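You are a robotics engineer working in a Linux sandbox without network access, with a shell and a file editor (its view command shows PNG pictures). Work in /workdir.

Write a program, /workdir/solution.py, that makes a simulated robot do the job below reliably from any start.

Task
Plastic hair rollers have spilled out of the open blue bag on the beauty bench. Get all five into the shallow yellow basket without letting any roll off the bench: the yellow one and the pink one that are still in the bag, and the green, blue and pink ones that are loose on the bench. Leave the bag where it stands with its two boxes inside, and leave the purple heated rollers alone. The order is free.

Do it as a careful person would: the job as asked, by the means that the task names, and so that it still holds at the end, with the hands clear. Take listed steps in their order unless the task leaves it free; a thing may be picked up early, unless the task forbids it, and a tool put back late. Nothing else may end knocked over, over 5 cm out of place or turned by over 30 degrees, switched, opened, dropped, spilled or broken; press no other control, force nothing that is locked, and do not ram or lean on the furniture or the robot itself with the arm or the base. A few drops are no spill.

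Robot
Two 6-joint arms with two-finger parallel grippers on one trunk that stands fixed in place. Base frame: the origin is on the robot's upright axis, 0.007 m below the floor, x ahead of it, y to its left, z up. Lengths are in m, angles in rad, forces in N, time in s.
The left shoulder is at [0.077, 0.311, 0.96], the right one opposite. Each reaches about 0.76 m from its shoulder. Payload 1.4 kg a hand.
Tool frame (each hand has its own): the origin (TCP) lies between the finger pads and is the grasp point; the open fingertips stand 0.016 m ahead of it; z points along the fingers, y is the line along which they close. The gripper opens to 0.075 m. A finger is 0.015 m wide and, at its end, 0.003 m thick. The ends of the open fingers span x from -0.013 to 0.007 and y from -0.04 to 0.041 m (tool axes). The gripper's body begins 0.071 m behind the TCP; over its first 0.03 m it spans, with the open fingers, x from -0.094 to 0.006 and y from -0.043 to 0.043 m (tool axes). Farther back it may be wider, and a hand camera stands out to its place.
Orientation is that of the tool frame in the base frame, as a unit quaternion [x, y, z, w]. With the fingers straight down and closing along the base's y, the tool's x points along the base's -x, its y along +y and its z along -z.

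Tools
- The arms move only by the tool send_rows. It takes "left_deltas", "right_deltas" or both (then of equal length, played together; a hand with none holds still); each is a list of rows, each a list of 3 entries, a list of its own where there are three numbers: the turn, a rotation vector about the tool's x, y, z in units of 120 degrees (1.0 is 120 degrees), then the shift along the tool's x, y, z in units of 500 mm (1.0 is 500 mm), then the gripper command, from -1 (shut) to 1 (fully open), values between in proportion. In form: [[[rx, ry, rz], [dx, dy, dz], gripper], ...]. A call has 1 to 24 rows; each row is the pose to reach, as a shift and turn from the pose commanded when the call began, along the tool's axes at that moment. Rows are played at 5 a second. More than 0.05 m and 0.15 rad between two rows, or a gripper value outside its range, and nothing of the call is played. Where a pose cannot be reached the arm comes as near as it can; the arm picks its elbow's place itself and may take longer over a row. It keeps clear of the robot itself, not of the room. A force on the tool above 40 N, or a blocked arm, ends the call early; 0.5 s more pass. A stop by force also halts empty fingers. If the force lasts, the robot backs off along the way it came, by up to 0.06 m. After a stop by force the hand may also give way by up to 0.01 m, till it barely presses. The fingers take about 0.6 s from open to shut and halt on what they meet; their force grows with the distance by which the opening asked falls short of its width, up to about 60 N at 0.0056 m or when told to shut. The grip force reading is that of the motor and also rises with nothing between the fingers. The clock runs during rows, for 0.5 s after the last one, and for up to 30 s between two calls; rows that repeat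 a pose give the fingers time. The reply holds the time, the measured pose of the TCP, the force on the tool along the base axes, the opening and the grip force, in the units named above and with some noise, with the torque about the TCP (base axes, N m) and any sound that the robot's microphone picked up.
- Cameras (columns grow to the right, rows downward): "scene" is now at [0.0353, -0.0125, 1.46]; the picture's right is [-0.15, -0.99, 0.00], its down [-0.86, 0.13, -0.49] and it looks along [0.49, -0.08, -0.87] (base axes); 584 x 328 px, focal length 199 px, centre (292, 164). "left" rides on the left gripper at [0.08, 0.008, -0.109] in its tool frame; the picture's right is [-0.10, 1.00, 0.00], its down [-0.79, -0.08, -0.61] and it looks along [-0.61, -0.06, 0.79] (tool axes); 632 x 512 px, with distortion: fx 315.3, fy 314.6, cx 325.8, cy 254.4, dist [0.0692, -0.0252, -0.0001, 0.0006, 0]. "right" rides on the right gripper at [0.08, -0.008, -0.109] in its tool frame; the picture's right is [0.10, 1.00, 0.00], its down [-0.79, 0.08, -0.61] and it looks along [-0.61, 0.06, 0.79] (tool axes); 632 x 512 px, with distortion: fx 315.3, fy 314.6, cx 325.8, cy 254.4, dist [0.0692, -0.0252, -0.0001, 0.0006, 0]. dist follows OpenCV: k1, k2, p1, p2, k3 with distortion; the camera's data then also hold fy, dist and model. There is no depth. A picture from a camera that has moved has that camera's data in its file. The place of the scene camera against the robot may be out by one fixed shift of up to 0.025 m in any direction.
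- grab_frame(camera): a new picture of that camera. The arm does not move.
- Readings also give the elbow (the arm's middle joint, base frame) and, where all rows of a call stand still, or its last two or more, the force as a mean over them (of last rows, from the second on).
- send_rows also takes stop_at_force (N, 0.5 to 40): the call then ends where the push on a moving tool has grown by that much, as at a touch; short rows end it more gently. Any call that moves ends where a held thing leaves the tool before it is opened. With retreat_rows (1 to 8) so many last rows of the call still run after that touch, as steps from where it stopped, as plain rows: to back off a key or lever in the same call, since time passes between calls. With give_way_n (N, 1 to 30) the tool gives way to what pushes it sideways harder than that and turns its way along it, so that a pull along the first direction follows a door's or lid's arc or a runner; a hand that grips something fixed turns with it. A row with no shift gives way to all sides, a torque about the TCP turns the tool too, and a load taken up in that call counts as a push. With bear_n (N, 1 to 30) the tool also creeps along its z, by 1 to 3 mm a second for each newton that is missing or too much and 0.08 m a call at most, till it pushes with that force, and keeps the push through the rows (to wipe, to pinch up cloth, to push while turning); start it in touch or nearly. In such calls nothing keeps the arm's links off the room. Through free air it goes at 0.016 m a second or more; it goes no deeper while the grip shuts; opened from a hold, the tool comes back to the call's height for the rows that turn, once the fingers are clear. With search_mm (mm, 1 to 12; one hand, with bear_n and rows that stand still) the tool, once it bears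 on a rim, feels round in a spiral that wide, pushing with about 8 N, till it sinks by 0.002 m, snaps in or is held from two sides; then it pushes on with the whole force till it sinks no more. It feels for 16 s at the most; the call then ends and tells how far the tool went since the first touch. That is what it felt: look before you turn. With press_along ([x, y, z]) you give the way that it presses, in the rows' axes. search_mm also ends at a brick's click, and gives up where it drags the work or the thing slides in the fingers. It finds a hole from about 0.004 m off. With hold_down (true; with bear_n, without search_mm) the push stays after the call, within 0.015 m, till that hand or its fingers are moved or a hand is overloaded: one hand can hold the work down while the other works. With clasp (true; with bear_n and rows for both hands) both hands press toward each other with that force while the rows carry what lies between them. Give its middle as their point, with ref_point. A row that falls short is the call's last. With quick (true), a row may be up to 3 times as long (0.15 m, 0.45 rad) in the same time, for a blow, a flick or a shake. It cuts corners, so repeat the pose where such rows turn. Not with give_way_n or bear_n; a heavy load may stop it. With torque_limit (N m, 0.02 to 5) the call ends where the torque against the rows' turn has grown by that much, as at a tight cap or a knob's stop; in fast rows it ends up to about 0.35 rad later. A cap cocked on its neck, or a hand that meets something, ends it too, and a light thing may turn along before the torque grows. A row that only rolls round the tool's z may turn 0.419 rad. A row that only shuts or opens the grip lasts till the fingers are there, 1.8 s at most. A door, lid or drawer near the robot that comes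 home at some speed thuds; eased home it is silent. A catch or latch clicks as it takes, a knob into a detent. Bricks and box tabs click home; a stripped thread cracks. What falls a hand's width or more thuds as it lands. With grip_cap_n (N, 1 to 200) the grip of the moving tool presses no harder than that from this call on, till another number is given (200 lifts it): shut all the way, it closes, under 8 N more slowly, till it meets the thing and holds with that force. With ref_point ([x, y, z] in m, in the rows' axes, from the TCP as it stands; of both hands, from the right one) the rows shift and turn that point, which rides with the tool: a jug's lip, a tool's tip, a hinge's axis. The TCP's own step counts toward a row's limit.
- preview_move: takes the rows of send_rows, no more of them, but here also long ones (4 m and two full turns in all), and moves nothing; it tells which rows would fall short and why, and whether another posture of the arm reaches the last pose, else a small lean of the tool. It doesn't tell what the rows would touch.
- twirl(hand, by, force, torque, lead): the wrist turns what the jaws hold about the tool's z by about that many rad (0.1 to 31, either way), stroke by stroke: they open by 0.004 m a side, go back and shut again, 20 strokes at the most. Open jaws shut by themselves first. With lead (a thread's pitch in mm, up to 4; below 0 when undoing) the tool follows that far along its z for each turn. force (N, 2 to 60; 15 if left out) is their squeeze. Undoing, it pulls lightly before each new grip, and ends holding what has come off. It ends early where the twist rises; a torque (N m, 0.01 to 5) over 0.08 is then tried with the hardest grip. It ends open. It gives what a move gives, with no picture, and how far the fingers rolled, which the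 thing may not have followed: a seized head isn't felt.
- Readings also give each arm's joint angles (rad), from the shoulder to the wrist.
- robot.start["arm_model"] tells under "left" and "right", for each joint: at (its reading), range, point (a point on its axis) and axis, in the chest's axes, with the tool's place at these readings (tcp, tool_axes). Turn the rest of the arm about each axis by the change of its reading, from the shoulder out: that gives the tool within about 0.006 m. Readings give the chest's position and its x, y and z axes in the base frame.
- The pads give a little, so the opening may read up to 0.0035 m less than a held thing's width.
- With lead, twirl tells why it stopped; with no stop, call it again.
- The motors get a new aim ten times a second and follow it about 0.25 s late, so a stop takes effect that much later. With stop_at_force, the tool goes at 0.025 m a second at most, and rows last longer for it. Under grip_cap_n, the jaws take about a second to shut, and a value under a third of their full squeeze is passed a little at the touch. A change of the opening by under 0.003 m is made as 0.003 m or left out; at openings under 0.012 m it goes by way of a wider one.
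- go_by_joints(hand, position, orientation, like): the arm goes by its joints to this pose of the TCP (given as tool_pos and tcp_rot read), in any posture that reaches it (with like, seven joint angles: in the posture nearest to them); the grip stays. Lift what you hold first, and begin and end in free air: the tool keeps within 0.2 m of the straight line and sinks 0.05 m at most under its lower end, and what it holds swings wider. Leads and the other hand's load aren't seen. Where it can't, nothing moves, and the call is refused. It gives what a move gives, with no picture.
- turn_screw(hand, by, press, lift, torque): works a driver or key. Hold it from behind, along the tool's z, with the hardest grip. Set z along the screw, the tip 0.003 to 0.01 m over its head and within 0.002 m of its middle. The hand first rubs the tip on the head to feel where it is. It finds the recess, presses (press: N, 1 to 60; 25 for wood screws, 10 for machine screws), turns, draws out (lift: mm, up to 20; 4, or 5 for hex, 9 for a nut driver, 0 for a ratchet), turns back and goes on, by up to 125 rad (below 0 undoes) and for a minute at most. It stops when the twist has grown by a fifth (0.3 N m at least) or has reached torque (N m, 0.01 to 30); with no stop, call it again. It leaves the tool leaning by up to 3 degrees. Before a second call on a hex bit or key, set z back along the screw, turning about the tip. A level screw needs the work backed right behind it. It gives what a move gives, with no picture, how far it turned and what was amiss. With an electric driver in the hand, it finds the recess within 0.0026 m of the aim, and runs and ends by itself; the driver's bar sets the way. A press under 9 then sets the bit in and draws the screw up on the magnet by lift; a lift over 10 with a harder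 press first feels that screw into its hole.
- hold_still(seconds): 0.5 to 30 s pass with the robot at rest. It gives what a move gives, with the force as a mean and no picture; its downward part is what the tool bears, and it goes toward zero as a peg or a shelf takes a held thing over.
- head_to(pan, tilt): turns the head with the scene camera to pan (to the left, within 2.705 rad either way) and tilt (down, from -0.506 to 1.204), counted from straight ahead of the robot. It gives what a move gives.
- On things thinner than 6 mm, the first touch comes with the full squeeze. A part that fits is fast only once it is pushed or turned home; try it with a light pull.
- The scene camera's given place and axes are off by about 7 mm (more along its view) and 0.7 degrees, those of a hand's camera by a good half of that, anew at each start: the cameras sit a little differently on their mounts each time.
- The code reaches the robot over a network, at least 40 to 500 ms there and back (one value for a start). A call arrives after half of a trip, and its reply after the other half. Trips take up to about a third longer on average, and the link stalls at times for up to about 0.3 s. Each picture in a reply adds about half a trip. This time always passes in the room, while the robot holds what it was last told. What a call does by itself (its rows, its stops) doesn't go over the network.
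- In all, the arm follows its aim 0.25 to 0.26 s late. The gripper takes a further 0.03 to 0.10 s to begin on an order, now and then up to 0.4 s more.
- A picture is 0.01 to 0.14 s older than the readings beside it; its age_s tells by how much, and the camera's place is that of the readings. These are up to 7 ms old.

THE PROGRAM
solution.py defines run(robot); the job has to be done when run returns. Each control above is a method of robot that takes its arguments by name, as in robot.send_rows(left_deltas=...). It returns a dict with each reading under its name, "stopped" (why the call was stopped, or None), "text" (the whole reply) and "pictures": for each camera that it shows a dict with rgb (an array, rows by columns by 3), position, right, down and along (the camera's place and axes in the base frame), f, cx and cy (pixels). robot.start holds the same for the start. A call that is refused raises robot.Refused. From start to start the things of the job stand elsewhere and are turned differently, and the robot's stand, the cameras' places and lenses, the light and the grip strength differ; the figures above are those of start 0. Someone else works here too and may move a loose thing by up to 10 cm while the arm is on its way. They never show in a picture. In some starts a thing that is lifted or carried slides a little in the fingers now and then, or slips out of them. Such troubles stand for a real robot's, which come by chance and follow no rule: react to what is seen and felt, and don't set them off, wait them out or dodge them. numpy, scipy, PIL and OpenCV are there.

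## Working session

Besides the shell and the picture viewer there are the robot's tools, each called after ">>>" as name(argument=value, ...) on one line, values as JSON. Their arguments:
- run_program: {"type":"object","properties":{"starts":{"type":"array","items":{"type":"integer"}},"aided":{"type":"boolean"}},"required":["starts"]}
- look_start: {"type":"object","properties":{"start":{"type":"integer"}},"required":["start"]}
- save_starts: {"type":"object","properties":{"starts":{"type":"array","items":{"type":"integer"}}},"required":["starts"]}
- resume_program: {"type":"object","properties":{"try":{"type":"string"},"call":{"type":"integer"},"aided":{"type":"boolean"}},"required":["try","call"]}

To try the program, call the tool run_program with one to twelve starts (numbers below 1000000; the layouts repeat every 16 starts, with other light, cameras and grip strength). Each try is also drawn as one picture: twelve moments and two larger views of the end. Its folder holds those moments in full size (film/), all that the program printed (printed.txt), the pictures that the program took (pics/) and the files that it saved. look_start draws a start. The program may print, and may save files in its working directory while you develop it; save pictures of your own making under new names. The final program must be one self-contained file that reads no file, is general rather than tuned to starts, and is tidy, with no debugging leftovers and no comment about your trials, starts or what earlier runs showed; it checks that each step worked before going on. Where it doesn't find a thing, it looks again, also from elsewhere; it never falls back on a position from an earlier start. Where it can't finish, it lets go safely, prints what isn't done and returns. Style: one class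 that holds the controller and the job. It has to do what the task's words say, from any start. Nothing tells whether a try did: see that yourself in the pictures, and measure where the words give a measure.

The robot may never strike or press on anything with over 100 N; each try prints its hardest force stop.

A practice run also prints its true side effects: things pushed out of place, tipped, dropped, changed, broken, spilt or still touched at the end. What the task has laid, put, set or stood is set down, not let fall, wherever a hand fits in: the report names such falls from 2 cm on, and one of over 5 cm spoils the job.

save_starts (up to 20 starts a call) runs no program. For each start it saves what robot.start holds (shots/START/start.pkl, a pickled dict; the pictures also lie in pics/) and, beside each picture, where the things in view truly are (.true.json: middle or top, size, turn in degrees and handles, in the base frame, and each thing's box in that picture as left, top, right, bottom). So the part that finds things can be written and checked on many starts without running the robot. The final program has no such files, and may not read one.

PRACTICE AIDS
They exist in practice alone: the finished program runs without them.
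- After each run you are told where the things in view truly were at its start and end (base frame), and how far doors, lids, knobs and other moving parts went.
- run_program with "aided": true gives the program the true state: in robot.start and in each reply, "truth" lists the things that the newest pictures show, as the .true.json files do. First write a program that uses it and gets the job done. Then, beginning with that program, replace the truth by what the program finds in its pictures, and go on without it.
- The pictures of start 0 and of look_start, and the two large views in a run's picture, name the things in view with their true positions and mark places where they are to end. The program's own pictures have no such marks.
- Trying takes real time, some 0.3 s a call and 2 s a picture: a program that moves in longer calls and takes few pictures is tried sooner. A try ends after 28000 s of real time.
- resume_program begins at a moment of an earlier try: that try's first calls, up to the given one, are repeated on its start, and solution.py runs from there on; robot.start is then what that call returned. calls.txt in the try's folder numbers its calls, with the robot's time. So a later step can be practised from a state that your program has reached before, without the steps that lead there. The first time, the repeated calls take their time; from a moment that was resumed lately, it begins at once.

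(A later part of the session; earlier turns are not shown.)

```bash
cd /workdir && sed -n 820,1250p core.py; cat dev/debug.py; cat dev/sum.sh; cat dev/ed.py
```

```text
                held = Record(roller=roller, centre=-grasp.offset @ grasp.axes, axes=grasp.axes.T @ roller.axes,
                              span=grasp.span)
                options = self.spot_options(grasp.arm, held, grasp.tilt)
                cost = grasp.cost + (min(options.cost.min(), 20) if options else 20)
                if cost < least:
                    best, least = grasp, cost
        return best

    @staticmethod
    def interpolate(poses, step):
        """Poses along straight lines through the given ones, without the first."""
        places, axes = [], []
        for (start, start_axes), (end, end_axes) in zip(poses, poses[1:]):
            swing = turn_of(end_axes @ start_axes.T)
            count = int(np.ceil(max(length(end - start) / step, length(swing) / (4 * step)) - 1e-6))
            for share in np.arange(1, count + 1) / max(count, 1):
                places.append(start + share * (end - start))
                axes.append(turn(share * swing) @ start_axes)
        return np.array(places or [poses[-1][0]]), np.array(axes or [poses[-1][1]])

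    def plan_way(self, arm, goal):
        """Poses that lead clear of everything to the goal, no higher and no farther round than is needed."""
        ends = [self.pose(arm), goal]
        opening = max(self.width(arm), arm.opening)
        at_ends = self.clearance(arm, *map(np.array, zip(*ends)), opening, held=arm.held)
        lowest = min(place[2] for place, _ in ends)
        detours = product(np.arange(0, 0.25, 0.02), (0, 0.025, 0.05, 0.09, 0.15), (0, 0.2, 0.45))
        best, most = None, -np.inf
        for rise, back, lean in sorted(detours, key=lambda d: d[0] + 1.5 * d[1] + 0.1 * d[2]):
            way = [(place + UP * max(lowest + rise - place[2], 0) - back * unit((place - arm.base) * [1, 1, 0]),
                    axes @ turn([0, -lean, 0])) for place, axes in ends] + [goal]
            places, axes = self.interpolate(ends[:1] + way, 0.015)
            if self.reaches(arm, places, axes, 0.2).all():
                wanted = np.min([room - 0.002 + 0.2 * length(places - place) for room, (place, _) in zip(at_ends, ends)], 0)
                spare = np.min(self.clearance(arm, places, axes, opening, held=arm.held) - np.minimum(wanted, 0.02))
                if spare > most:
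                    best, most = way, spare
                if spare >= 0:
                    break
        return best if most > -0.012 else None

    # Moving

    def send(self, arm, rows):
        """Plays rows of (turn, shift) in the tool's axes; False where the call was cut short."""
        grip = float(2 * arm.opening / FULL_OPEN - 1)
        rows = [[(spin / (120 * DEG)).tolist(), (shift / 0.5).tolist(), grip] for spin, shift in rows]
        try:
            self.reading = self.robot.send_rows(**{arm.name + "_deltas": rows}, grip_cap_n=GRIP_N)
        except self.robot.Refused:
            return False
        return not self.reading["stopped"]

    def follow(self, arm, poses, step=0.025):
        """Moves the tool through these poses, leading each joint by what it trails; False where it was stopped."""
        start = self.pose(arm)
        places, axes = self.interpolate([start] + poses, step)
        angles = self.inverse(arm, np.r_[[start[0]], places], np.r_[[start[1]], axes])[0]
        aims = []
        for row, change in zip(angles, np.diff(angles, axis=0, prepend=angles[:1])):
            arm.lead = np.clip(arm.lead + 4 * change, -TRAIL, TRAIL)
            aims.append(self.forward(arm, row + arm.lead)[:2])
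        arm.parked = False
        self.cov[arm.shift, arm.shift] += 0.0005 ** 2 + (0.012 * length(places[-1] - start[0])) ** 2
        self.cov[arm.play, arm.play] += 0.001 ** 2 + (0.008 * (angles[-1] - angles[0])) ** 2
        for first in range(0, len(aims) - 1, 23):
            origin, frame = aims[first]
            rows = [(turn_of(frame.T @ a), (p - origin) @ frame) for p, a in aims[first + 1:first + 24]]
            if not self.send(arm, rows + rows[-1:]):
                return False
        return True

    def travel(self, arm, place, axes):
        way = self.plan_way(arm, (place, axes))
        return way is not None and self.follow(arm, way) and length(self.pose(arm)[0] - place) < 0.035

    def ease_to(self, arm, place, axes, tolerance=0.002):
        """Moves slowly and straight to a pose and makes up for what the soft joints leave over."""
        for _ in range(3):
            if length(self.pose(arm)[0] - place) > tolerance and not self.follow(arm, [(place, axes)], 0.012):
                return False
        return length(self.pose(arm)[0] - place) < 0.008

    def set_jaws(self, arm, opening):
        arm.opening = min(opening, FULL_OPEN)
        self.send(arm, [(np.zeros(3), np.zeros(3))] * 2)

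    def park(self, arm):
        """Takes the arm to its side of the trunk, out of the head's view and the other arm's way."""
        if arm.parked:
            return
        height = 1.03 - self.state[self.bench][0]
        rest = np.array([0.17, 0.52 * arm.sign, height]), attitude(55 * DEG * arm.sign, 20 * DEG)
        if self.clutter is None or not self.travel(arm, *rest):
            place, axes = self.pose(arm)
            way = [] if self.clutter is None else [(place + self.stand_off(axes), axes)]
            if place[2] < height - 0.05:
                way.append((np.array([min(place[0], 0.22), place[1], height]),
                            attitude(self.bearing(arm, place), 20 * DEG)))
            self.follow(arm, way + [rest])
        arm.parked = True

    def make_room_for(self, arm):
        for other in self.arms:
            if other is not arm:
                self.park(other)

    # The job

    def in_basket(self, roller):
        return roller.centre is not None and outside(self.basket, roller.centre) < -0.008

    def waiting(self):
        """The rollers still to be fetched whose places are known: fallen ones, those in the bag, then near to far."""
        rollers = [r for r in self.known(self.rollers) if not self.in_basket(r) and r.attempts < ATTEMPTS]
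        return sorted(rollers, key=lambda r: (r.attempts // 3, not r.fell, r.origin != "bag", r.colour == "yellow",
                                              min(length(r.centre - arm.base) for arm in self.arms)))

    def holds(self, arm):
        return arm.held is not None and self.width(arm) > 0.012

    def inspect(self, arm, target, spot, swivel, tilt):
        """Looks for the target at a spot of the bench from well above it."""
        self.make_room_for(arm)
        heading = self.bearing(arm, spot) + swivel
        tilts = tilt + np.arange(0, 44, 4) * DEG
        axes, rays = attitude(heading, tilts), attitude(heading, tilts + 13 * DEG)[:, :, 2]
        places = spot * [1, 1, 0] + 0.33 * rays / rays[:, 2:] - axes @ arm.lens
        able = self.reaches(arm, places, axes) & (self.clearance(arm, places, axes, FULL_OPEN, held=arm.held) > 0.02)
        if not (able.any() and self.travel(arm, places[able][0], axes[able][0])):
            return False
        self.look(arm, target)
        return target.seen

    def survey(self, arm):
        """Learns the arm's errors and the basket's place from a look at the basket and its surroundings."""
        spot = self.basket.centre + [0, 0.06 * arm.sign, 0]
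        found = any(self.inspect(arm, self.basket, spot, swivel, tilt * DEG)
                    for swivel, tilt in ((0, 26), (0.25, 16), (-0.25, 30)))
        arm.surveyed |= found
        return found

    def search(self, roller):
        """Looks for a roller with the hands' cameras: at its last place, in the basket and the bag, and beside them."""
        last = roller.last if roller.centre is None else roller.centre
        spots = [last, self.basket.centre, self.bag.centre,
                 self.basket.centre + [0, 0.27, 0], self.bag.centre - [0, 0.25, 0]]
        for spot in [spot for spot in spots if spot is not None]:
            for arm in sorted(self.arms, key=lambda a: length(a.base - spot)):
                if arm.sign * spot[1] > -0.15 and (arm.surveyed or self.survey(arm)):
                    if any(self.inspect(arm, roller, spot, 0, tilt * DEG) for tilt in (4, 24)):
                        return True
        return False

    def pick(self, grasp):
        """Takes the roller; False where it has moved meanwhile or isn't in the hand afterwards."""
        arm, roller, axes = grasp.arm, grasp.roller, grasp.axes
        planned, axis = roller.centre, roller.axes[:, 2]
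        above = planned + grasp.offset + self.stand_off(axes)

        def unmoved():
            return length(roller.centre - planned) < 0.012 and abs(axis @ roller.axes[:, 2]) > np.cos(12 * DEG)

        arm.opening = grasp.opening
        if not self.travel(arm, above, axes):
            return False
        self.look(arm, roller)
        if not roller.seen:
            roller.lookalikes.append(roller.centre)
            self.forget(roller)
            return False
        if not unmoved():
            return False
        if self.ease_to(arm, roller.centre + grasp.offset, axes, 0.005):
            view = self.look(arm, roller)
            there = roller.seen or self.coloured_share(view, roller) > 0.6
            if there and unmoved() and self.ease_to(arm, roller.centre + grasp.offset, axes):
                if self.grip(arm, roller, grasp.span):
                    return True
                self.set_jaws(arm, grasp.opening)
        self.follow(arm, [(above, axes)], 0.015)
        return False

    def grip(self, arm, roller, span):
        """Shuts the jaws on the roller; False where they don't halt at its width."""
        self.set_jaws(arm, 0)
        if abs(self.width(arm) - span) > 0.008:
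            return False
        place, axes = self.pose(arm)
        lowest = np.min(roller.shape @ roller.axes[2])
        arm.held = Record(roller=roller, centre=(roller.centre - place) @ axes * [1, 0, 1], axes=axes.T @ roller.axes,
                          span=span, taken_from=(roller.centre + lowest * UP, axes))
        self.forget(roller)
        return True

    def deliver(self, arm):
        """Carries the held roller to a free spot in the basket and sets it down there."""
        surveyed = False
        for _ in range(5):
            spot = self.choose_spot(arm) if self.holds(arm) else None
            if spot is None:
                return False
            held, axis = arm.held, arm.held.axes[:, 2]
            planned = self.resting_place(held, self.basket.centre + self.basket.axes @ spot.local, spot.axes)
            if not (self.travel(arm, planned + HOVER * UP, spot.axes) and self.holds(arm)):
                continue
            view = self.look(arm, self.basket)
            if not (self.basket.seen or surveyed and self.coloured_share(view, self.basket) > 0.4):
                surveyed = self.survey(arm)
                continue
            foot = self.basket.centre + self.basket.axes @ spot.local
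            place = self.resting_place(held, foot, spot.axes)
            room = self.room_to_set_down(arm, held, place[None], spot.axes[None])[0]
            as_planned = length(place - planned) < 0.015 and abs(axis @ held.axes[:, 2]) > np.cos(10 * DEG)
            if as_planned and room > min(spot.room - 0.003, 0.006) and self.set_down(arm, foot, spot.axes):
                return True
        return False

    def set_down(self, arm, foot, axes):
        """Lowers the held roller onto a point, lets go only if it got there, and lifts the hand clear."""
        held = arm.held
        place = self.resting_place(held, foot, axes)
        for roller in self.rollers:
            roller.seen = False
        down = (self.ease_to(arm, place + 0.008 * UP, axes, 0.004) and self.follow(arm, [(place, axes)], 0.004)
                and self.ease_to(arm, place, axes, 0.004))
        if not self.holds(arm):
            return False
        if down:
            place, now = self.pose(arm)
            roomy = self.clearance(arm, place[None], now[None], held.span + 0.028)[0] > 0.008
            self.set_jaws(arm, held.span + (0.028 if roomy else 0.016))
            arm.held = None
            self.assume(held.roller, place + now @ held.centre, now @ held.axes, [0.004, 0.004, 0.003, 0.1, 0.1, 0.2])
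        self.follow(arm, [(place + HOVER * UP, axes)], 0.015)
        return down

    def put_back(self, arm):
        """Sets the held roller down where it was taken from."""
        foot, axes = arm.held.taken_from
        above = self.resting_place(arm.held, foot, axes) + self.stand_off(axes)
        return self.travel(arm, above, axes) and self.holds(arm) and self.set_down(arm, foot, axes)

    def look_after_fall(self, arm):
        """Looks for the roller that has slipped out of this hand."""
        roller, arm.held = arm.held.roller, None
        roller.last, roller.fell = self.pose(arm)[0], True
        arm.opening = FULL_OPEN
        any(self.inspect(arm, roller, roller.last, 0, tilt * DEG) for tilt in (8, 24))

    def fetch(self, roller, grasp):
        """One attempt at bringing a roller into the basket."""
        if not grasp.arm.surveyed:
            roller.attempts += not self.survey(grasp.arm)
            return
        arm = grasp.arm
        roller.attempts += 1
        self.make_room_for(arm)
        if not self.pick(grasp):
            return
        place, axes = self.pose(arm)
        self.follow(arm, [(place + 0.025 * UP, axes)], 0.012)
        for _ in range(3):
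            if self.deliver(arm) or self.holds(arm) and self.put_back(arm):
                self.look(arm, roller)
                return
            if not self.holds(arm):
                self.look_after_fall(arm)
                return

    def fetch_all(self):
        """Fetches the waiting rollers in turn, cramped ones last, till one of them has to be looked for."""
        while not any(arm.held for arm in self.arms):
            best = None
            for grasp in filter(None, map(self.choose_grasp, self.waiting())):
                if best is None or grasp.room > best.room:
                    best = grasp
                if best.room > 0.008:
                    break
            if best is None:
                return
            self.fetch(best.roller, best)
            if best.roller.centre is None:
                return

    def run(self):
        for arm in self.arms:
            self.find_fingertips(self.make_view(self.reading["pictures"][arm.name], arm))
        idle = 0
        while idle < len(HEAD_POSES) and not any(arm.held for arm in self.arms):
            attempts = sum(roller.attempts for roller in self.rollers)
            if self.look_over_bench(*HEAD_POSES[idle]):
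                for roller in self.rollers:
                    if roller.centre is None or not roller.seen or idle and not self.in_basket(roller):
                        self.search(roller)
                if all(roller.seen and self.in_basket(roller) for roller in self.rollers):
                    break
                self.fetch_all()
            idle += attempts == sum(roller.attempts for roller in self.rollers)
        for arm in self.arms:
            self.park(arm)
        missing = [roller.name for roller in self.rollers if not (roller.seen and self.in_basket(roller))]
        print("Not seen in the basket: " + ", ".join(missing) if missing else "All five rollers are in the basket.")


def run(robot):
    RollerJob(robot).run()


import pickle, time, traceback, contextlib
class Tap:
    def __init__(s, robot): s.r = robot; s.start = robot.start; s.Refused = robot.Refused; s.log = []; s.truth = []
    def __getattr__(s, name):
        def call(**kw):
            if len(s.log) > 330: raise RuntimeError('too many calls')
            o = getattr(s.r, name)(**kw); s.log.append((name, kw, o))
            if o.get('truth') and name == 'grab_frame': s.truth = o['truth']
            if o.get('stopped'): print('   STOP', len(s.log), o['stopped'])
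            for l in o['text'].split('\n'):
                if 'out of reach' in l or 'sound' in l or 'heard' in l: print('   NOTE', len(s.log), l)
            for k in o:
                if 'sound' in k or 'heard' in k: print('   SOUND', len(s.log), o[k])
            return o
        return call
def mm(v): return None if v is None else np.round(np.array(v) * 1000, 1).tolist()
def trace(job):
    tap = job.robot
    def wrap(name, fmt):
        f = getattr(job, name, None)
        if f is None: return
        def g(*a, **k):
            t = time.process_time(); r = f(*a, **k); m = fmt(r, *a, **k)
            if m is not None: print(f'[{len(tap.log)} t{job.reading["time_s"]} cpu{time.process_time() - t:.1f}] {name}', m)
            return r
        setattr(job, name, g)
    def err(th):
        nm = {'basket': 'peg basket', 'bag': 'baby bag'}.get(th.name, 'hair roller')
        T = [np.array(t.get('centre', t.get('top'))) for t in tap.truth if t['name'] == nm]
        if not T or th.centre is None: return ''
        e = min((th.centre + job.state[0] * UP - t for t in T), key=length)
        return ' err' + str(mm(e if nm == 'hair roller' else e[:2]))
    def desc(th): return f'{th.name[:22]} {mm(th.centre)}' + (f' az{th.axes[2, 2]:.2f}' if th.centre is not None else '') + err(th)
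    got = []
    def ab(r, v, th, fit): got.append(f'{th.colour}:{fit.quality:.2f}' + ('' if r else '!'))
    def flush(): m = ' '.join(got); got.clear(); return m
    def hd(a): return round(float(np.degrees(np.arctan2(-a[0, 1], a[1, 1]))))
    wrap('absorb', ab)
    wrap('look', lambda r, arm, th, *a, **k: f'{arm.name} {th.seen} {desc(th)} | {flush()} bench {job.state[0]:.4f}')
    wrap('look_over_bench', lambda r, *a, **k: f'{r} {flush()} bench {job.state[0]:.4f}' + ''.join('\n      ' + desc(t) for t in [job.basket, job.bag] + job.rollers))
    wrap('seek_roller', lambda r, v, th, *a, **k: f'{r} {desc(th)}' if r and (v.arm or job.clutter is not None) else None)
    wrap('seek_vessel', lambda r, v, th, q: f'{r} {desc(th)}' if r and (v.arm or job.clutter is not None) else None)
    wrap('check_hold', lambda r, v: f'{r} {mm(v.arm.held.centre)} axis {np.round(v.tool @ v.arm.held.axes[:, 2], 2)}')
    wrap('find_fingertips', lambda r, v: f'{v.arm.name} {mm(v.arm.lens_error)}')
    wrap('choose_grasp', lambda g, ro: f'== {ro.name} ' + ('None' if g is None else f'{g.arm.name} head {hd(g.axes)} tilt {g.tilt / DEG:.0f} open {g.opening:.3f} off {mm(g.offset)} room {mm(g.room)}'))
    wrap('choose_spot', lambda s, arm, *a: 'None' if s is None else f'{mm(s.local)} head {hd(s.axes)} tilt {np.degrees(np.arccos(-s.axes[2, 2])):.0f} room {mm(s.room)}')
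    wrap('plan_way', lambda w, *a: 'None' if w is None else None)
    wrap('follow', lambda r, arm, poses, *a, **k: f'{r} {[np.round(p * 1000).astype(int).tolist() for p, _ in poses]} miss {mm(job.pose(arm)[0] - poses[-1][0])} F {job.reading[arm.name + "_contact_force"]} w {job.width(arm)}')
    wrap('set_jaws', lambda r, arm, o: f'{o:.3f} -> {job.width(arm)} {job.reading[arm.name + "_finger_force"]}N')
    wrap('fetch', lambda r, ro, *a: f'{ro.name} {job.in_basket(ro)}')
    wrap('search', lambda r, ro, *a: f'{ro.name} {r}')
    wrap('put_back', lambda r, *a: f'{r}')
    wrap('look_after_fall', lambda r, *a: f'{r}')
def inject(job, tap):
    # practice only: drop rollers on the way and falsify what is believed
    rng = np.random.default_rng(int(abs(sum(tap.start['left_tool_pos']) * 1e4)))
    travel, pick, deliver = job.travel, job.pick, job.deliver
    drops = set(rng.choice(5, 2, replace=False).tolist()); moves = {int(rng.integers(2, 5))}; baskets = {int(rng.integers(0, 5))}
    def which(r): return [x is r for x in job.rollers].index(True)
    def shift(): a = rng.uniform(0, 6.28); return rng.uniform(0.03, 0.1) * np.array([np.cos(a), np.sin(a), 0])
    def travel2(arm, place, axes):
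        if arm.held and which(arm.held.roller) in drops:
            way = job.plan_way(arm, (place, axes))
            if way:
                drops.discard(which(arm.held.roller))
                P, A = job.interpolate([job.pose(arm)] + way, 0.02); k = int(rng.uniform(0.05, 0.85) * len(P)) + 1
                job.follow(arm, list(zip(P[:k], A[:k]))); print('FAULT drop', arm.held.roller.name, mm(P[k - 1]))
                job.set_jaws(arm, arm.held.span + 0.004)
                if rng.random() < 0.5: job.set_jaws(arm, arm.held.span + 0.012)
                job.follow(arm, list(zip(P[k:k + 2], A[k:k + 2])) or [job.pose(arm)]); job.set_jaws(arm, 0)
                return False
        return travel(arm, place, axes)
    def pick2(g):
        if which(g.roller) in moves:
            moves.clear(); s = shift(); s[1] = abs(s[1]); s[0] = -abs(s[0]); print('FAULT move', g.roller.name, mm(s)); g.roller.centre = g.roller.centre + s
        return pick(g)
    def deliver2(arm):
        if arm.held and which(arm.held.roller) in baskets:
            baskets.clear(); s = shift(); print('FAULT basket', mm(s))
            for t in [r for r in job.rollers if job.in_basket(r)] + [job.basket]: t.centre = t.centre + s
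        return deliver(arm)
    job.travel, job.pick, job.deliver = travel2, pick2, deliver2
def run(robot):
    tap = Tap(robot)
    with open('trace.txt', 'w') as f, contextlib.redirect_stdout(f):
        try:
            job = RollerJob(tap); trace(job)
            if robot.start.get('truth'): inject(job, tap)
            job.run()
        except Exception:
            print(traceback.format_exc())
        finally:
            pickle.dump((robot.start, tap.log), open('log.pkl', 'wb'))
    L = open('trace.txt').read().splitlines()
    print('\n'.join([l[:120] for l in L if 'STOP' in l][:4] + L[-1:]))
for d in "$@"; do echo "$d: rooms g $(grep -o 'choose_grasp.*room.*' $d/trace.txt | awk '{printf "%d ", $NF}') s $(grep -o 'choose_spot.*' $d/trace.txt | awk '{printf "%d ", $NF}') holds $(grep check_hold $d/trace.txt | tr -d '[],' | awk '{printf "%d/%d ", $6,$8}') grip $(grep 'set_jaws 0.000' $d/trace.txt | awk '{printf "%s ", $NF}')"; grep -E "STOP|NOTE|SOUND|Traceback|look (left|right) False|seek_|plan_way|put_back|fall" $d/trace.txt | cut -c1-${W:-150} | head -${N:-5}; done
s=open('/workdir/core.py').read()
def rep(a,b):
    global s
    assert s.count(a)>=1,a
    s=s.replace(a,b)
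def between(a,b,new):
    global s
    i=s.index(a); j=s.index(b,i); s=s[:i]+new+s[j:]
def save():
    open('/workdir/core.py','w').write(s); open('/workdir/solution.py','w').write(s+open('/workdir/dev/debug.py').read())
```

>>> run_program(starts=[0,5,8,13,102,3], aided=true)

```text
start 0: the program ran to its end; ended at 175 s after 90 calls; force stops 0; side effects: hair roller was dropped, not set down; hair roller was let fall 3 cm into its place; hair roller was let fall 11 cm into its place; picture: runs/008_start0/film.png
truly, at the start (base frame, m): hair roller middle [0.572, 0.121, 0.817], turned 50.0 degrees; peg basket top [0.577, -0.03, 0.79], turned -178.0 degrees; hair roller middle [0.737, 0.103, 0.817], turned 101.0 degrees; hair roller middle [0.63, 0.301, 0.817], turned -119.0 degrees; hair roller middle [0.583, -0.195, 0.885], turned 92.0 degrees; hair roller middle [0.587, -0.388, 0.901], turned 85.0 degrees; used foundation brush middle [0.513, 0.426, 0.799], turned 92.0 degrees; prayer beads box middle [0.575, -0.214, 0.825], turned 93.0 degrees; baby bag middle [0.588, -0.29, 0.888], turned 92.0 degrees; used foundation brush middle [0.558, 0.428, 0.799], turned 92.0 degrees; peg basket middle [0.577, -0.03, 0.812], turned -178.0 degrees; laundry soap box middle [0.581, -0.338, 0.834], turned 85.0 degrees; practice pad middle [0.502, 0.747, 0.79], turned -88.0 degrees
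truly, at the end (base frame, m): hair roller middle [0.505, -0.046, 0.821], turned 61.0 degrees; peg basket top [0.577, -0.03, 0.79], turned -178.0 degrees; hair roller middle [0.663, 0.011, 0.817], turned 57.0 degrees; hair roller middle [0.547, 0.007, 0.821], turned 165.0 degrees; hair roller middle [0.628, -0.028, 0.806], turned 91.0 degrees; hair roller middle [0.562, -0.044, 0.821], turned 87.0 degrees; used foundation brush middle [0.513, 0.426, 0.799], turned 92.0 degrees
truly, parts that move: ultrasonic cleaner start key slides from 0 (shut) to 3 (open) mm: -0 at the start, -0 to -0 on the way, -0 at the end; beauty bench second drawer slides from 0 (shut) to 311 (open) mm: 0 at the start, 0 to 0 on the way, 0 at the end; nail lamp 60 second key slides from 0 (shut) to 3 (open) mm: -0 at the start, -0 to -0 on the way, -0 at the end; ultrasonic cleaner lid turns from 0 (shut) to 105 (open) degrees: -0 at the start, -0 to -0 on the way, -0 at the end; nail lamp 30 second key slides from 0 (shut) to 3 (open) mm: -0 at the start, -0 to -0 on the way, -0 at the end; beauty bench third drawer slides from 0 (shut) to 311 (open) mm: 0 at the start, 0 to 0 on the way, 0 at the end; wax warmer dial turns from 0 (shut) to 160 (open) degrees: 0 at the start, 0 to 0 on the way, 0 at the end; brush washer key slides from 0 (shut) to 3 (open) mm: -0 at the start, -0 to -0 on the way, -0 at the end
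All five rollers are in the basket.

start 5: the program ran to its end; ended at 254 s after 109 calls; force stops 0; side effects: hair roller was dropped, not set down; hair roller was let fall 8 cm into its place; picture: runs/008_start5/film.png
truly, at the start (base frame, m): hair roller middle [0.569, 0.181, 0.814], turned -176.0 degrees; peg basket top [0.573, 0.04, 0.787], turned -9.0 degrees; hair roller middle [0.687, 0.235, 0.814], turned -90.0 degrees; hair roller middle [0.573, 0.259, 0.814], turned -58.0 degrees; hair roller middle [0.574, -0.152, 0.882], turned 86.0 degrees; prayer beads box middle [0.564, -0.169, 0.822], turned 86.0 degrees; peg basket middle [0.573, 0.04, 0.809], turned -9.0 degrees; baby bag middle [0.567, -0.246, 0.885], turned 85.0 degrees; used foundation brush middle [0.578, 0.474, 0.795], turned 85.0 degrees; laundry soap box middle [0.555, -0.294, 0.83], turned 78.0 degrees; used foundation brush middle [0.623, 0.47, 0.795], turned 85.0 degrees
truly, at the end (base frame, m): hair roller middle [0.531, 0.072, 0.802], turned 177.0 degrees; peg basket top [0.573, 0.04, 0.787], turned -9.0 degrees; hair roller middle [0.616, 0.048, 0.818], turned -138.0 degrees; hair roller middle [0.499, 0.038, 0.818], turned -69.0 degrees; hair roller middle [0.556, 0.022, 0.818], turned 151.0 degrees; hair roller middle [0.632, 0.006, 0.818], turned 129.0 degrees
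truly, parts that move: ultrasonic cleaner start key slides from 0 (shut) to 3 (open) mm: -0 at the start, -0 to -0 on the way, -0 at the end; beauty bench second drawer slides from 0 (shut) to 311 (open) mm: 0 at the start, 0 to 0 on the way, 0 at the end; nail lamp 60 second key slides from 0 (shut) to 3 (open) mm: -0 at the start, -0 to -0 on the way, -0 at the end; ultrasonic cleaner lid turns from 0 (shut) to 105 (open) degrees: -0 at the start, -0 to -0 on the way, -0 at the end; nail lamp 30 second key slides from 0 (shut) to 3 (open) mm: -0 at the start, -0 to -0 on the way, -0 at the end; beauty bench third drawer slides from 0 (shut) to 311 (open) mm: 0 at the start, 0 to 0 on the way, 0 at the end; wax warmer dial turns from 0 (shut) to 160 (open) degrees: 0 at the start, 0 to 0 on the way, 0 at the end; brush washer key slides from 0 (shut) to 3 (open) mm: -0 at the start, -0 to -0 on the way, -0 at the end
All five rollers are in the basket.

start 8: the program ran to its end; ended at 192 s after 102 calls; force stops 0; side effects: hair roller was dropped, not set down; hair roller was let fall 10 cm into its place; picture: runs/008_start8/film.png
truly, at the start (base frame, m): hair roller middle [0.558, 0.255, 0.816], turned -13.0 degrees; peg basket top [0.632, 0.037, 0.789], turned -89.0 degrees; hair roller middle [0.596, 0.188, 0.816], turned 86.0 degrees; hair roller middle [0.674, 0.198, 0.816], turned 160.0 degrees; hair roller middle [0.614, -0.139, 0.884], turned 91.0 degrees; hair roller middle [0.614, -0.331, 0.9], turned 84.0 degrees; used foundation brush middle [0.559, 0.484, 0.798], turned 91.0 degrees; prayer beads box middle [0.606, -0.157, 0.824], turned 91.0 degrees; used foundation brush middle [0.604, 0.485, 0.798], turned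 91.0 degrees; baby bag middle [0.617, -0.234, 0.887], turned 91.0 degrees
truly, at the end (base frame, m): hair roller middle [0.645, 0.011, 0.82], turned 4.0 degrees; peg basket top [0.632, 0.037, 0.789], turned -89.0 degrees; hair roller middle [0.659, 0.095, 0.82], turned 169.0 degrees; hair roller middle [0.592, 0.096, 0.82], turned 145.0 degrees; hair roller middle [0.611, 0.057, 0.805], turned -28.0 degrees; hair roller middle [0.68, -0.221, 0.875], turned 89.0 degrees
truly, parts that move: ultrasonic cleaner start key slides from 0 (shut) to 3 (open) mm: -0 at the start, -0 to -0 on the way, -0 at the end; beauty bench second drawer slides from 0 (shut) to 311 (open) mm: 0 at the start, 0 to 0 on the way, 0 at the end; nail lamp 60 second key slides from 0 (shut) to 3 (open) mm: -0 at the start, -0 to -0 on the way, -0 at the end; ultrasonic cleaner lid turns from 0 (shut) to 105 (open) degrees: -0 at the start, -0 to -0 on the way, -0 at the end; beauty bench third drawer slides from 0 (shut) to 311 (open) mm: 0 at the start, 0 to 0 on the way, 0 at the end; wax warmer dial turns from 0 (shut) to 160 (open) degrees: 0 at the start, 0 to 0 on the way, 0 at the end; brush washer key slides from 0 (shut) to 3 (open) mm: -0 at the start, -0 to -0 on the way, -0 at the end; nail lamp 30 second key slides from 0 (shut) to 3 (open) mm: -0 at the start, -0 to -0 on the way, -0 at the end
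Not seen in the basket: yellow roller from the bag

start 13: the program ran to its end; ended at 234 s after 117 calls; force stops 0; side effects: none; picture: runs/008_start13/film.png
truly, at the start (base frame, m): hair roller middle [0.553, 0.236, 0.814], turned 92.0 degrees; peg basket top [0.617, 0.075, 0.787], turned 179.0 degrees; hair roller middle [0.701, 0.346, 0.814], turned -167.0 degrees; hair roller middle [0.679, 0.299, 0.814], turned -180.0 degrees; hair roller middle [0.613, -0.09, 0.882], turned 89.0 degrees; hair roller middle [0.606, -0.282, 0.898], turned 82.0 degrees; laundry soap box middle [0.603, -0.233, 0.831], turned 82.0 degrees; baby bag middle [0.612, -0.185, 0.885], turned 89.0 degrees; prayer beads box middle [0.604, -0.108, 0.822], turned 89.0 degrees; beauty bench third drawer middle [0.668, -0.458, 0.674], slid to 0.0 (shut 0.0, open 0.311); tarnished bangle middle [0.774, -0.388, 0.794], turned 89.0 degrees; used foundation brush middle [0.58, 0.534, 0.796], turned 89.0 degrees; peg basket middle [0.617, 0.075, 0.809], turned 179.0 degrees
truly, at the end (base frame, m): hair roller middle [0.588, 0.101, 0.803], turned 23.0 degrees; peg basket top [0.617, 0.075, 0.787], turned 179.0 degrees; hair roller middle [0.545, 0.103, 0.818], turned -162.0 degrees; hair roller middle [0.656, 0.086, 0.818], turned 83.0 degrees; hair roller middle [0.56, 0.038, 0.818], turned 180.0 degrees; hair roller middle [0.604, 0.049, 0.818], turned 61.0 degrees
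truly, parts that move: beauty bench third drawer slides from 0 (shut) to 311 (open) mm: 0 at the start, 0 to 0 on the way, 0 at the end; ultrasonic cleaner start key slides from 0 (shut) to 3 (open) mm: -0 at the start, -0 to -0 on the way, -0 at the end; beauty bench second drawer slides from 0 (shut) to 311 (open) mm: 0 at the start, 0 to 0 on the way, 0 at the end; nail lamp 60 second key slides from 0 (shut) to 3 (open) mm: -0 at the start, -0 to -0 on the way, -0 at the end; nail lamp 30 second key slides from 0 (shut) to 3 (open) mm: -0 at the start, -0 to -0 on the way, -0 at the end; wax warmer dial turns from 0 (shut) to 160 (open) degrees: 0 at the start, 0 to 0 on the way, 0 at the end; ultrasonic cleaner lid turns from 0 (shut) to 105 (open) degrees: -0 at the start, -0 to -0 on the way, -0 at the end; brush washer key slides from 0 (shut) to 3 (open) mm: -0 at the start, -0 to -0 on the way, -0 at the end
All five rollers are in the basket.

start 102: the program ran to its end; ended at 315 s after 157 calls; force stops 0; side effects: hair roller was dropped, not set down; hair roller was let fall 10 cm into its place; picture: runs/008_start102/film.png
truly, at the start (base frame, m): hair roller middle [0.584, 0.101, 0.814], turned 9.0 degrees; peg basket top [0.599, -0.032, 0.787], turned 3.0 degrees; hair roller middle [0.6, 0.214, 0.814], turned 31.0 degrees; hair roller middle [0.504, 0.243, 0.814], turned -128.0 degrees; hair roller middle [0.598, -0.181, 0.882], turned 94.0 degrees; hair roller middle [0.609, -0.373, 0.898], turned 87.0 degrees; prayer beads box middle [0.591, -0.2, 0.822], turned 95.0 degrees; baby bag middle [0.606, -0.276, 0.886], turned 94.0 degrees; laundry soap box middle [0.601, -0.324, 0.831], turned 87.0 degrees;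 peg basket middle [0.599, -0.032, 0.809], turned 3.0 degrees; used foundation brush middle [0.506, 0.437, 0.796], turned 94.0 degrees
truly, at the end (base frame, m): hair roller middle [0.672, -0.01, 0.818], turned -7.0 degrees; peg basket top [0.599, -0.032, 0.787], turned 3.0 degrees; hair roller middle [0.599, 0.005, 0.818], turned -34.0 degrees; hair roller middle [0.541, -0.021, 0.818], turned -154.0 degrees; hair roller middle [0.612, -0.025, 0.818], turned 170.0 degrees; hair roller middle [0.574, -0.055, 0.818], turned 88.0 degrees; used foundation brush middle [0.506, 0.437, 0.796], turned 94.0 degrees; used foundation brush middle [0.551, 0.441, 0.796], turned 94.0 degrees
truly, parts that move: beauty bench second drawer slides from 0 (shut) to 311 (open) mm: 0 at the start, 0 to 0 on the way, 0 at the end; ultrasonic cleaner start key slides from 0 (shut) to 3 (open) mm: -0 at the start, -0 to -0 on the way, -0 at the end; nail lamp 60 second key slides from 0 (shut) to 3 (open) mm: -0 at the start, -0 to -0 on the way, -0 at the end; nail lamp 30 second key slides from 0 (shut) to 3 (open) mm: -0 at the start, -0 to -0 on the way, -0 at the end; beauty bench third drawer slides from 0 (shut) to 311 (open) mm: 0 at the start, 0 to 0 on the way, 0 at the end; wax warmer dial turns from 0 (shut) to 160 (open) degrees: 0 at the start, 0 to 0 on the way, 0 at the end; ultrasonic cleaner lid turns from 0 (shut) to 105 (open) degrees: -0 at the start, -0 to -0 on the way, -0 at the end; brush washer key slides from 0 (shut) to 3 (open) mm: -0 at the start, -0 to -0 on the way, -0 at the end
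All five rollers are in the basket.

start 3: the program ran to its end; ended at 187 s after 96 calls; force stops 0; side effects: hair roller was dropped, not set down; hair roller was dropped, not set down; hair roller was let fall 7 cm into its place; hair roller was let fall 14 cm into its place; picture: runs/008_start3/film.png
truly, at the start (base frame, m): hair roller middle [0.381, 0.223, 0.804], turned 129.0 degrees; peg basket top [0.432, 0.05, 0.777], turned -93.0 degrees; hair roller middle [0.472, 0.236, 0.804], turned 94.0 degrees; hair roller middle [0.541, 0.36, 0.804], turned -119.0 degrees; hair roller middle [0.496, -0.128, 0.872], turned 92.0 degrees; hair roller middle [0.497, -0.32, 0.888], turned 84.0 degrees; peg basket middle [0.432, 0.05, 0.799], turned -93.0 degrees; prayer beads box middle [0.487, -0.146, 0.812], turned 92.0 degrees; baby bag middle [0.499, -0.223, 0.875], turned 92.0 degrees; laundry soap box middle [0.492, -0.271, 0.821], turned 84.0 degrees; gel nail on its stand middle [0.646, 0.111, 0.79], turned 92.0 degrees; gel nail on its stand middle [0.647, 0.056, 0.79], turned 92.0 degrees; used foundation brush middle [0.434, 0.495, 0.786], turned 92.0 degrees; dish of henna paste middle [0.662, 0.252, 0.784], turned 92.0 degrees; beauty bench second drawer middle [0.553, 0.051, 0.664], slid to 0.0 (shut 0.0, open 0.311)
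truly, at the end (base frame, m): hair roller middle [0.471, 0.046, 0.808], turned 143.0 degrees; peg basket top [0.432, 0.05, 0.777], turned -93.0 degrees; hair roller middle [0.397, 0.067, 0.808], turned 90.0 degrees; hair roller middle [0.448, 0.105, 0.808], turned -173.0 degrees; hair roller middle [0.447, 0.006, 0.793], turned 35.0 degrees; hair roller middle [0.485, -0.134, 0.857], turned -43.0 degrees; used foundation brush middle [0.434, 0.495, 0.786], turned 92.0 degrees; used foundation brush middle [0.479, 0.496, 0.786], turned 92.0 degrees
truly, parts that move: beauty bench second drawer slides from 0 (shut) to 311 (open) mm: 0 at the start, 0 to 0 on the way, 0 at the end; ultrasonic cleaner start key slides from 0 (shut) to 3 (open) mm: -0 at the start, -0 to -0 on the way, -0 at the end; nail lamp 60 second key slides from 0 (shut) to 3 (open) mm: -0 at the start, -0 to -0 on the way, -0 at the end; beauty bench third drawer slides from 0 (shut) to 311 (open) mm: 0 at the start, 0 to 0 on the way, 0 at the end; wax warmer dial turns from 0 (shut) to 160 (open) degrees: 0 at the start, 0 to 0 on the way, 0 at the end; ultrasonic cleaner lid turns from 0 (shut) to 105 (open) degrees: -0 at the start, -0 to -0 on the way, -0 at the end; nail lamp 30 second key slides from 0 (shut) to 3 (open) mm: -0 at the start, -0 to -0 on the way, -0 at the end; brush washer key slides from 0 (shut) to 3 (open) mm: -0 at the start, -0 to -0 on the way, -0 at the end
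Not seen in the basket: yellow roller from the bag
```

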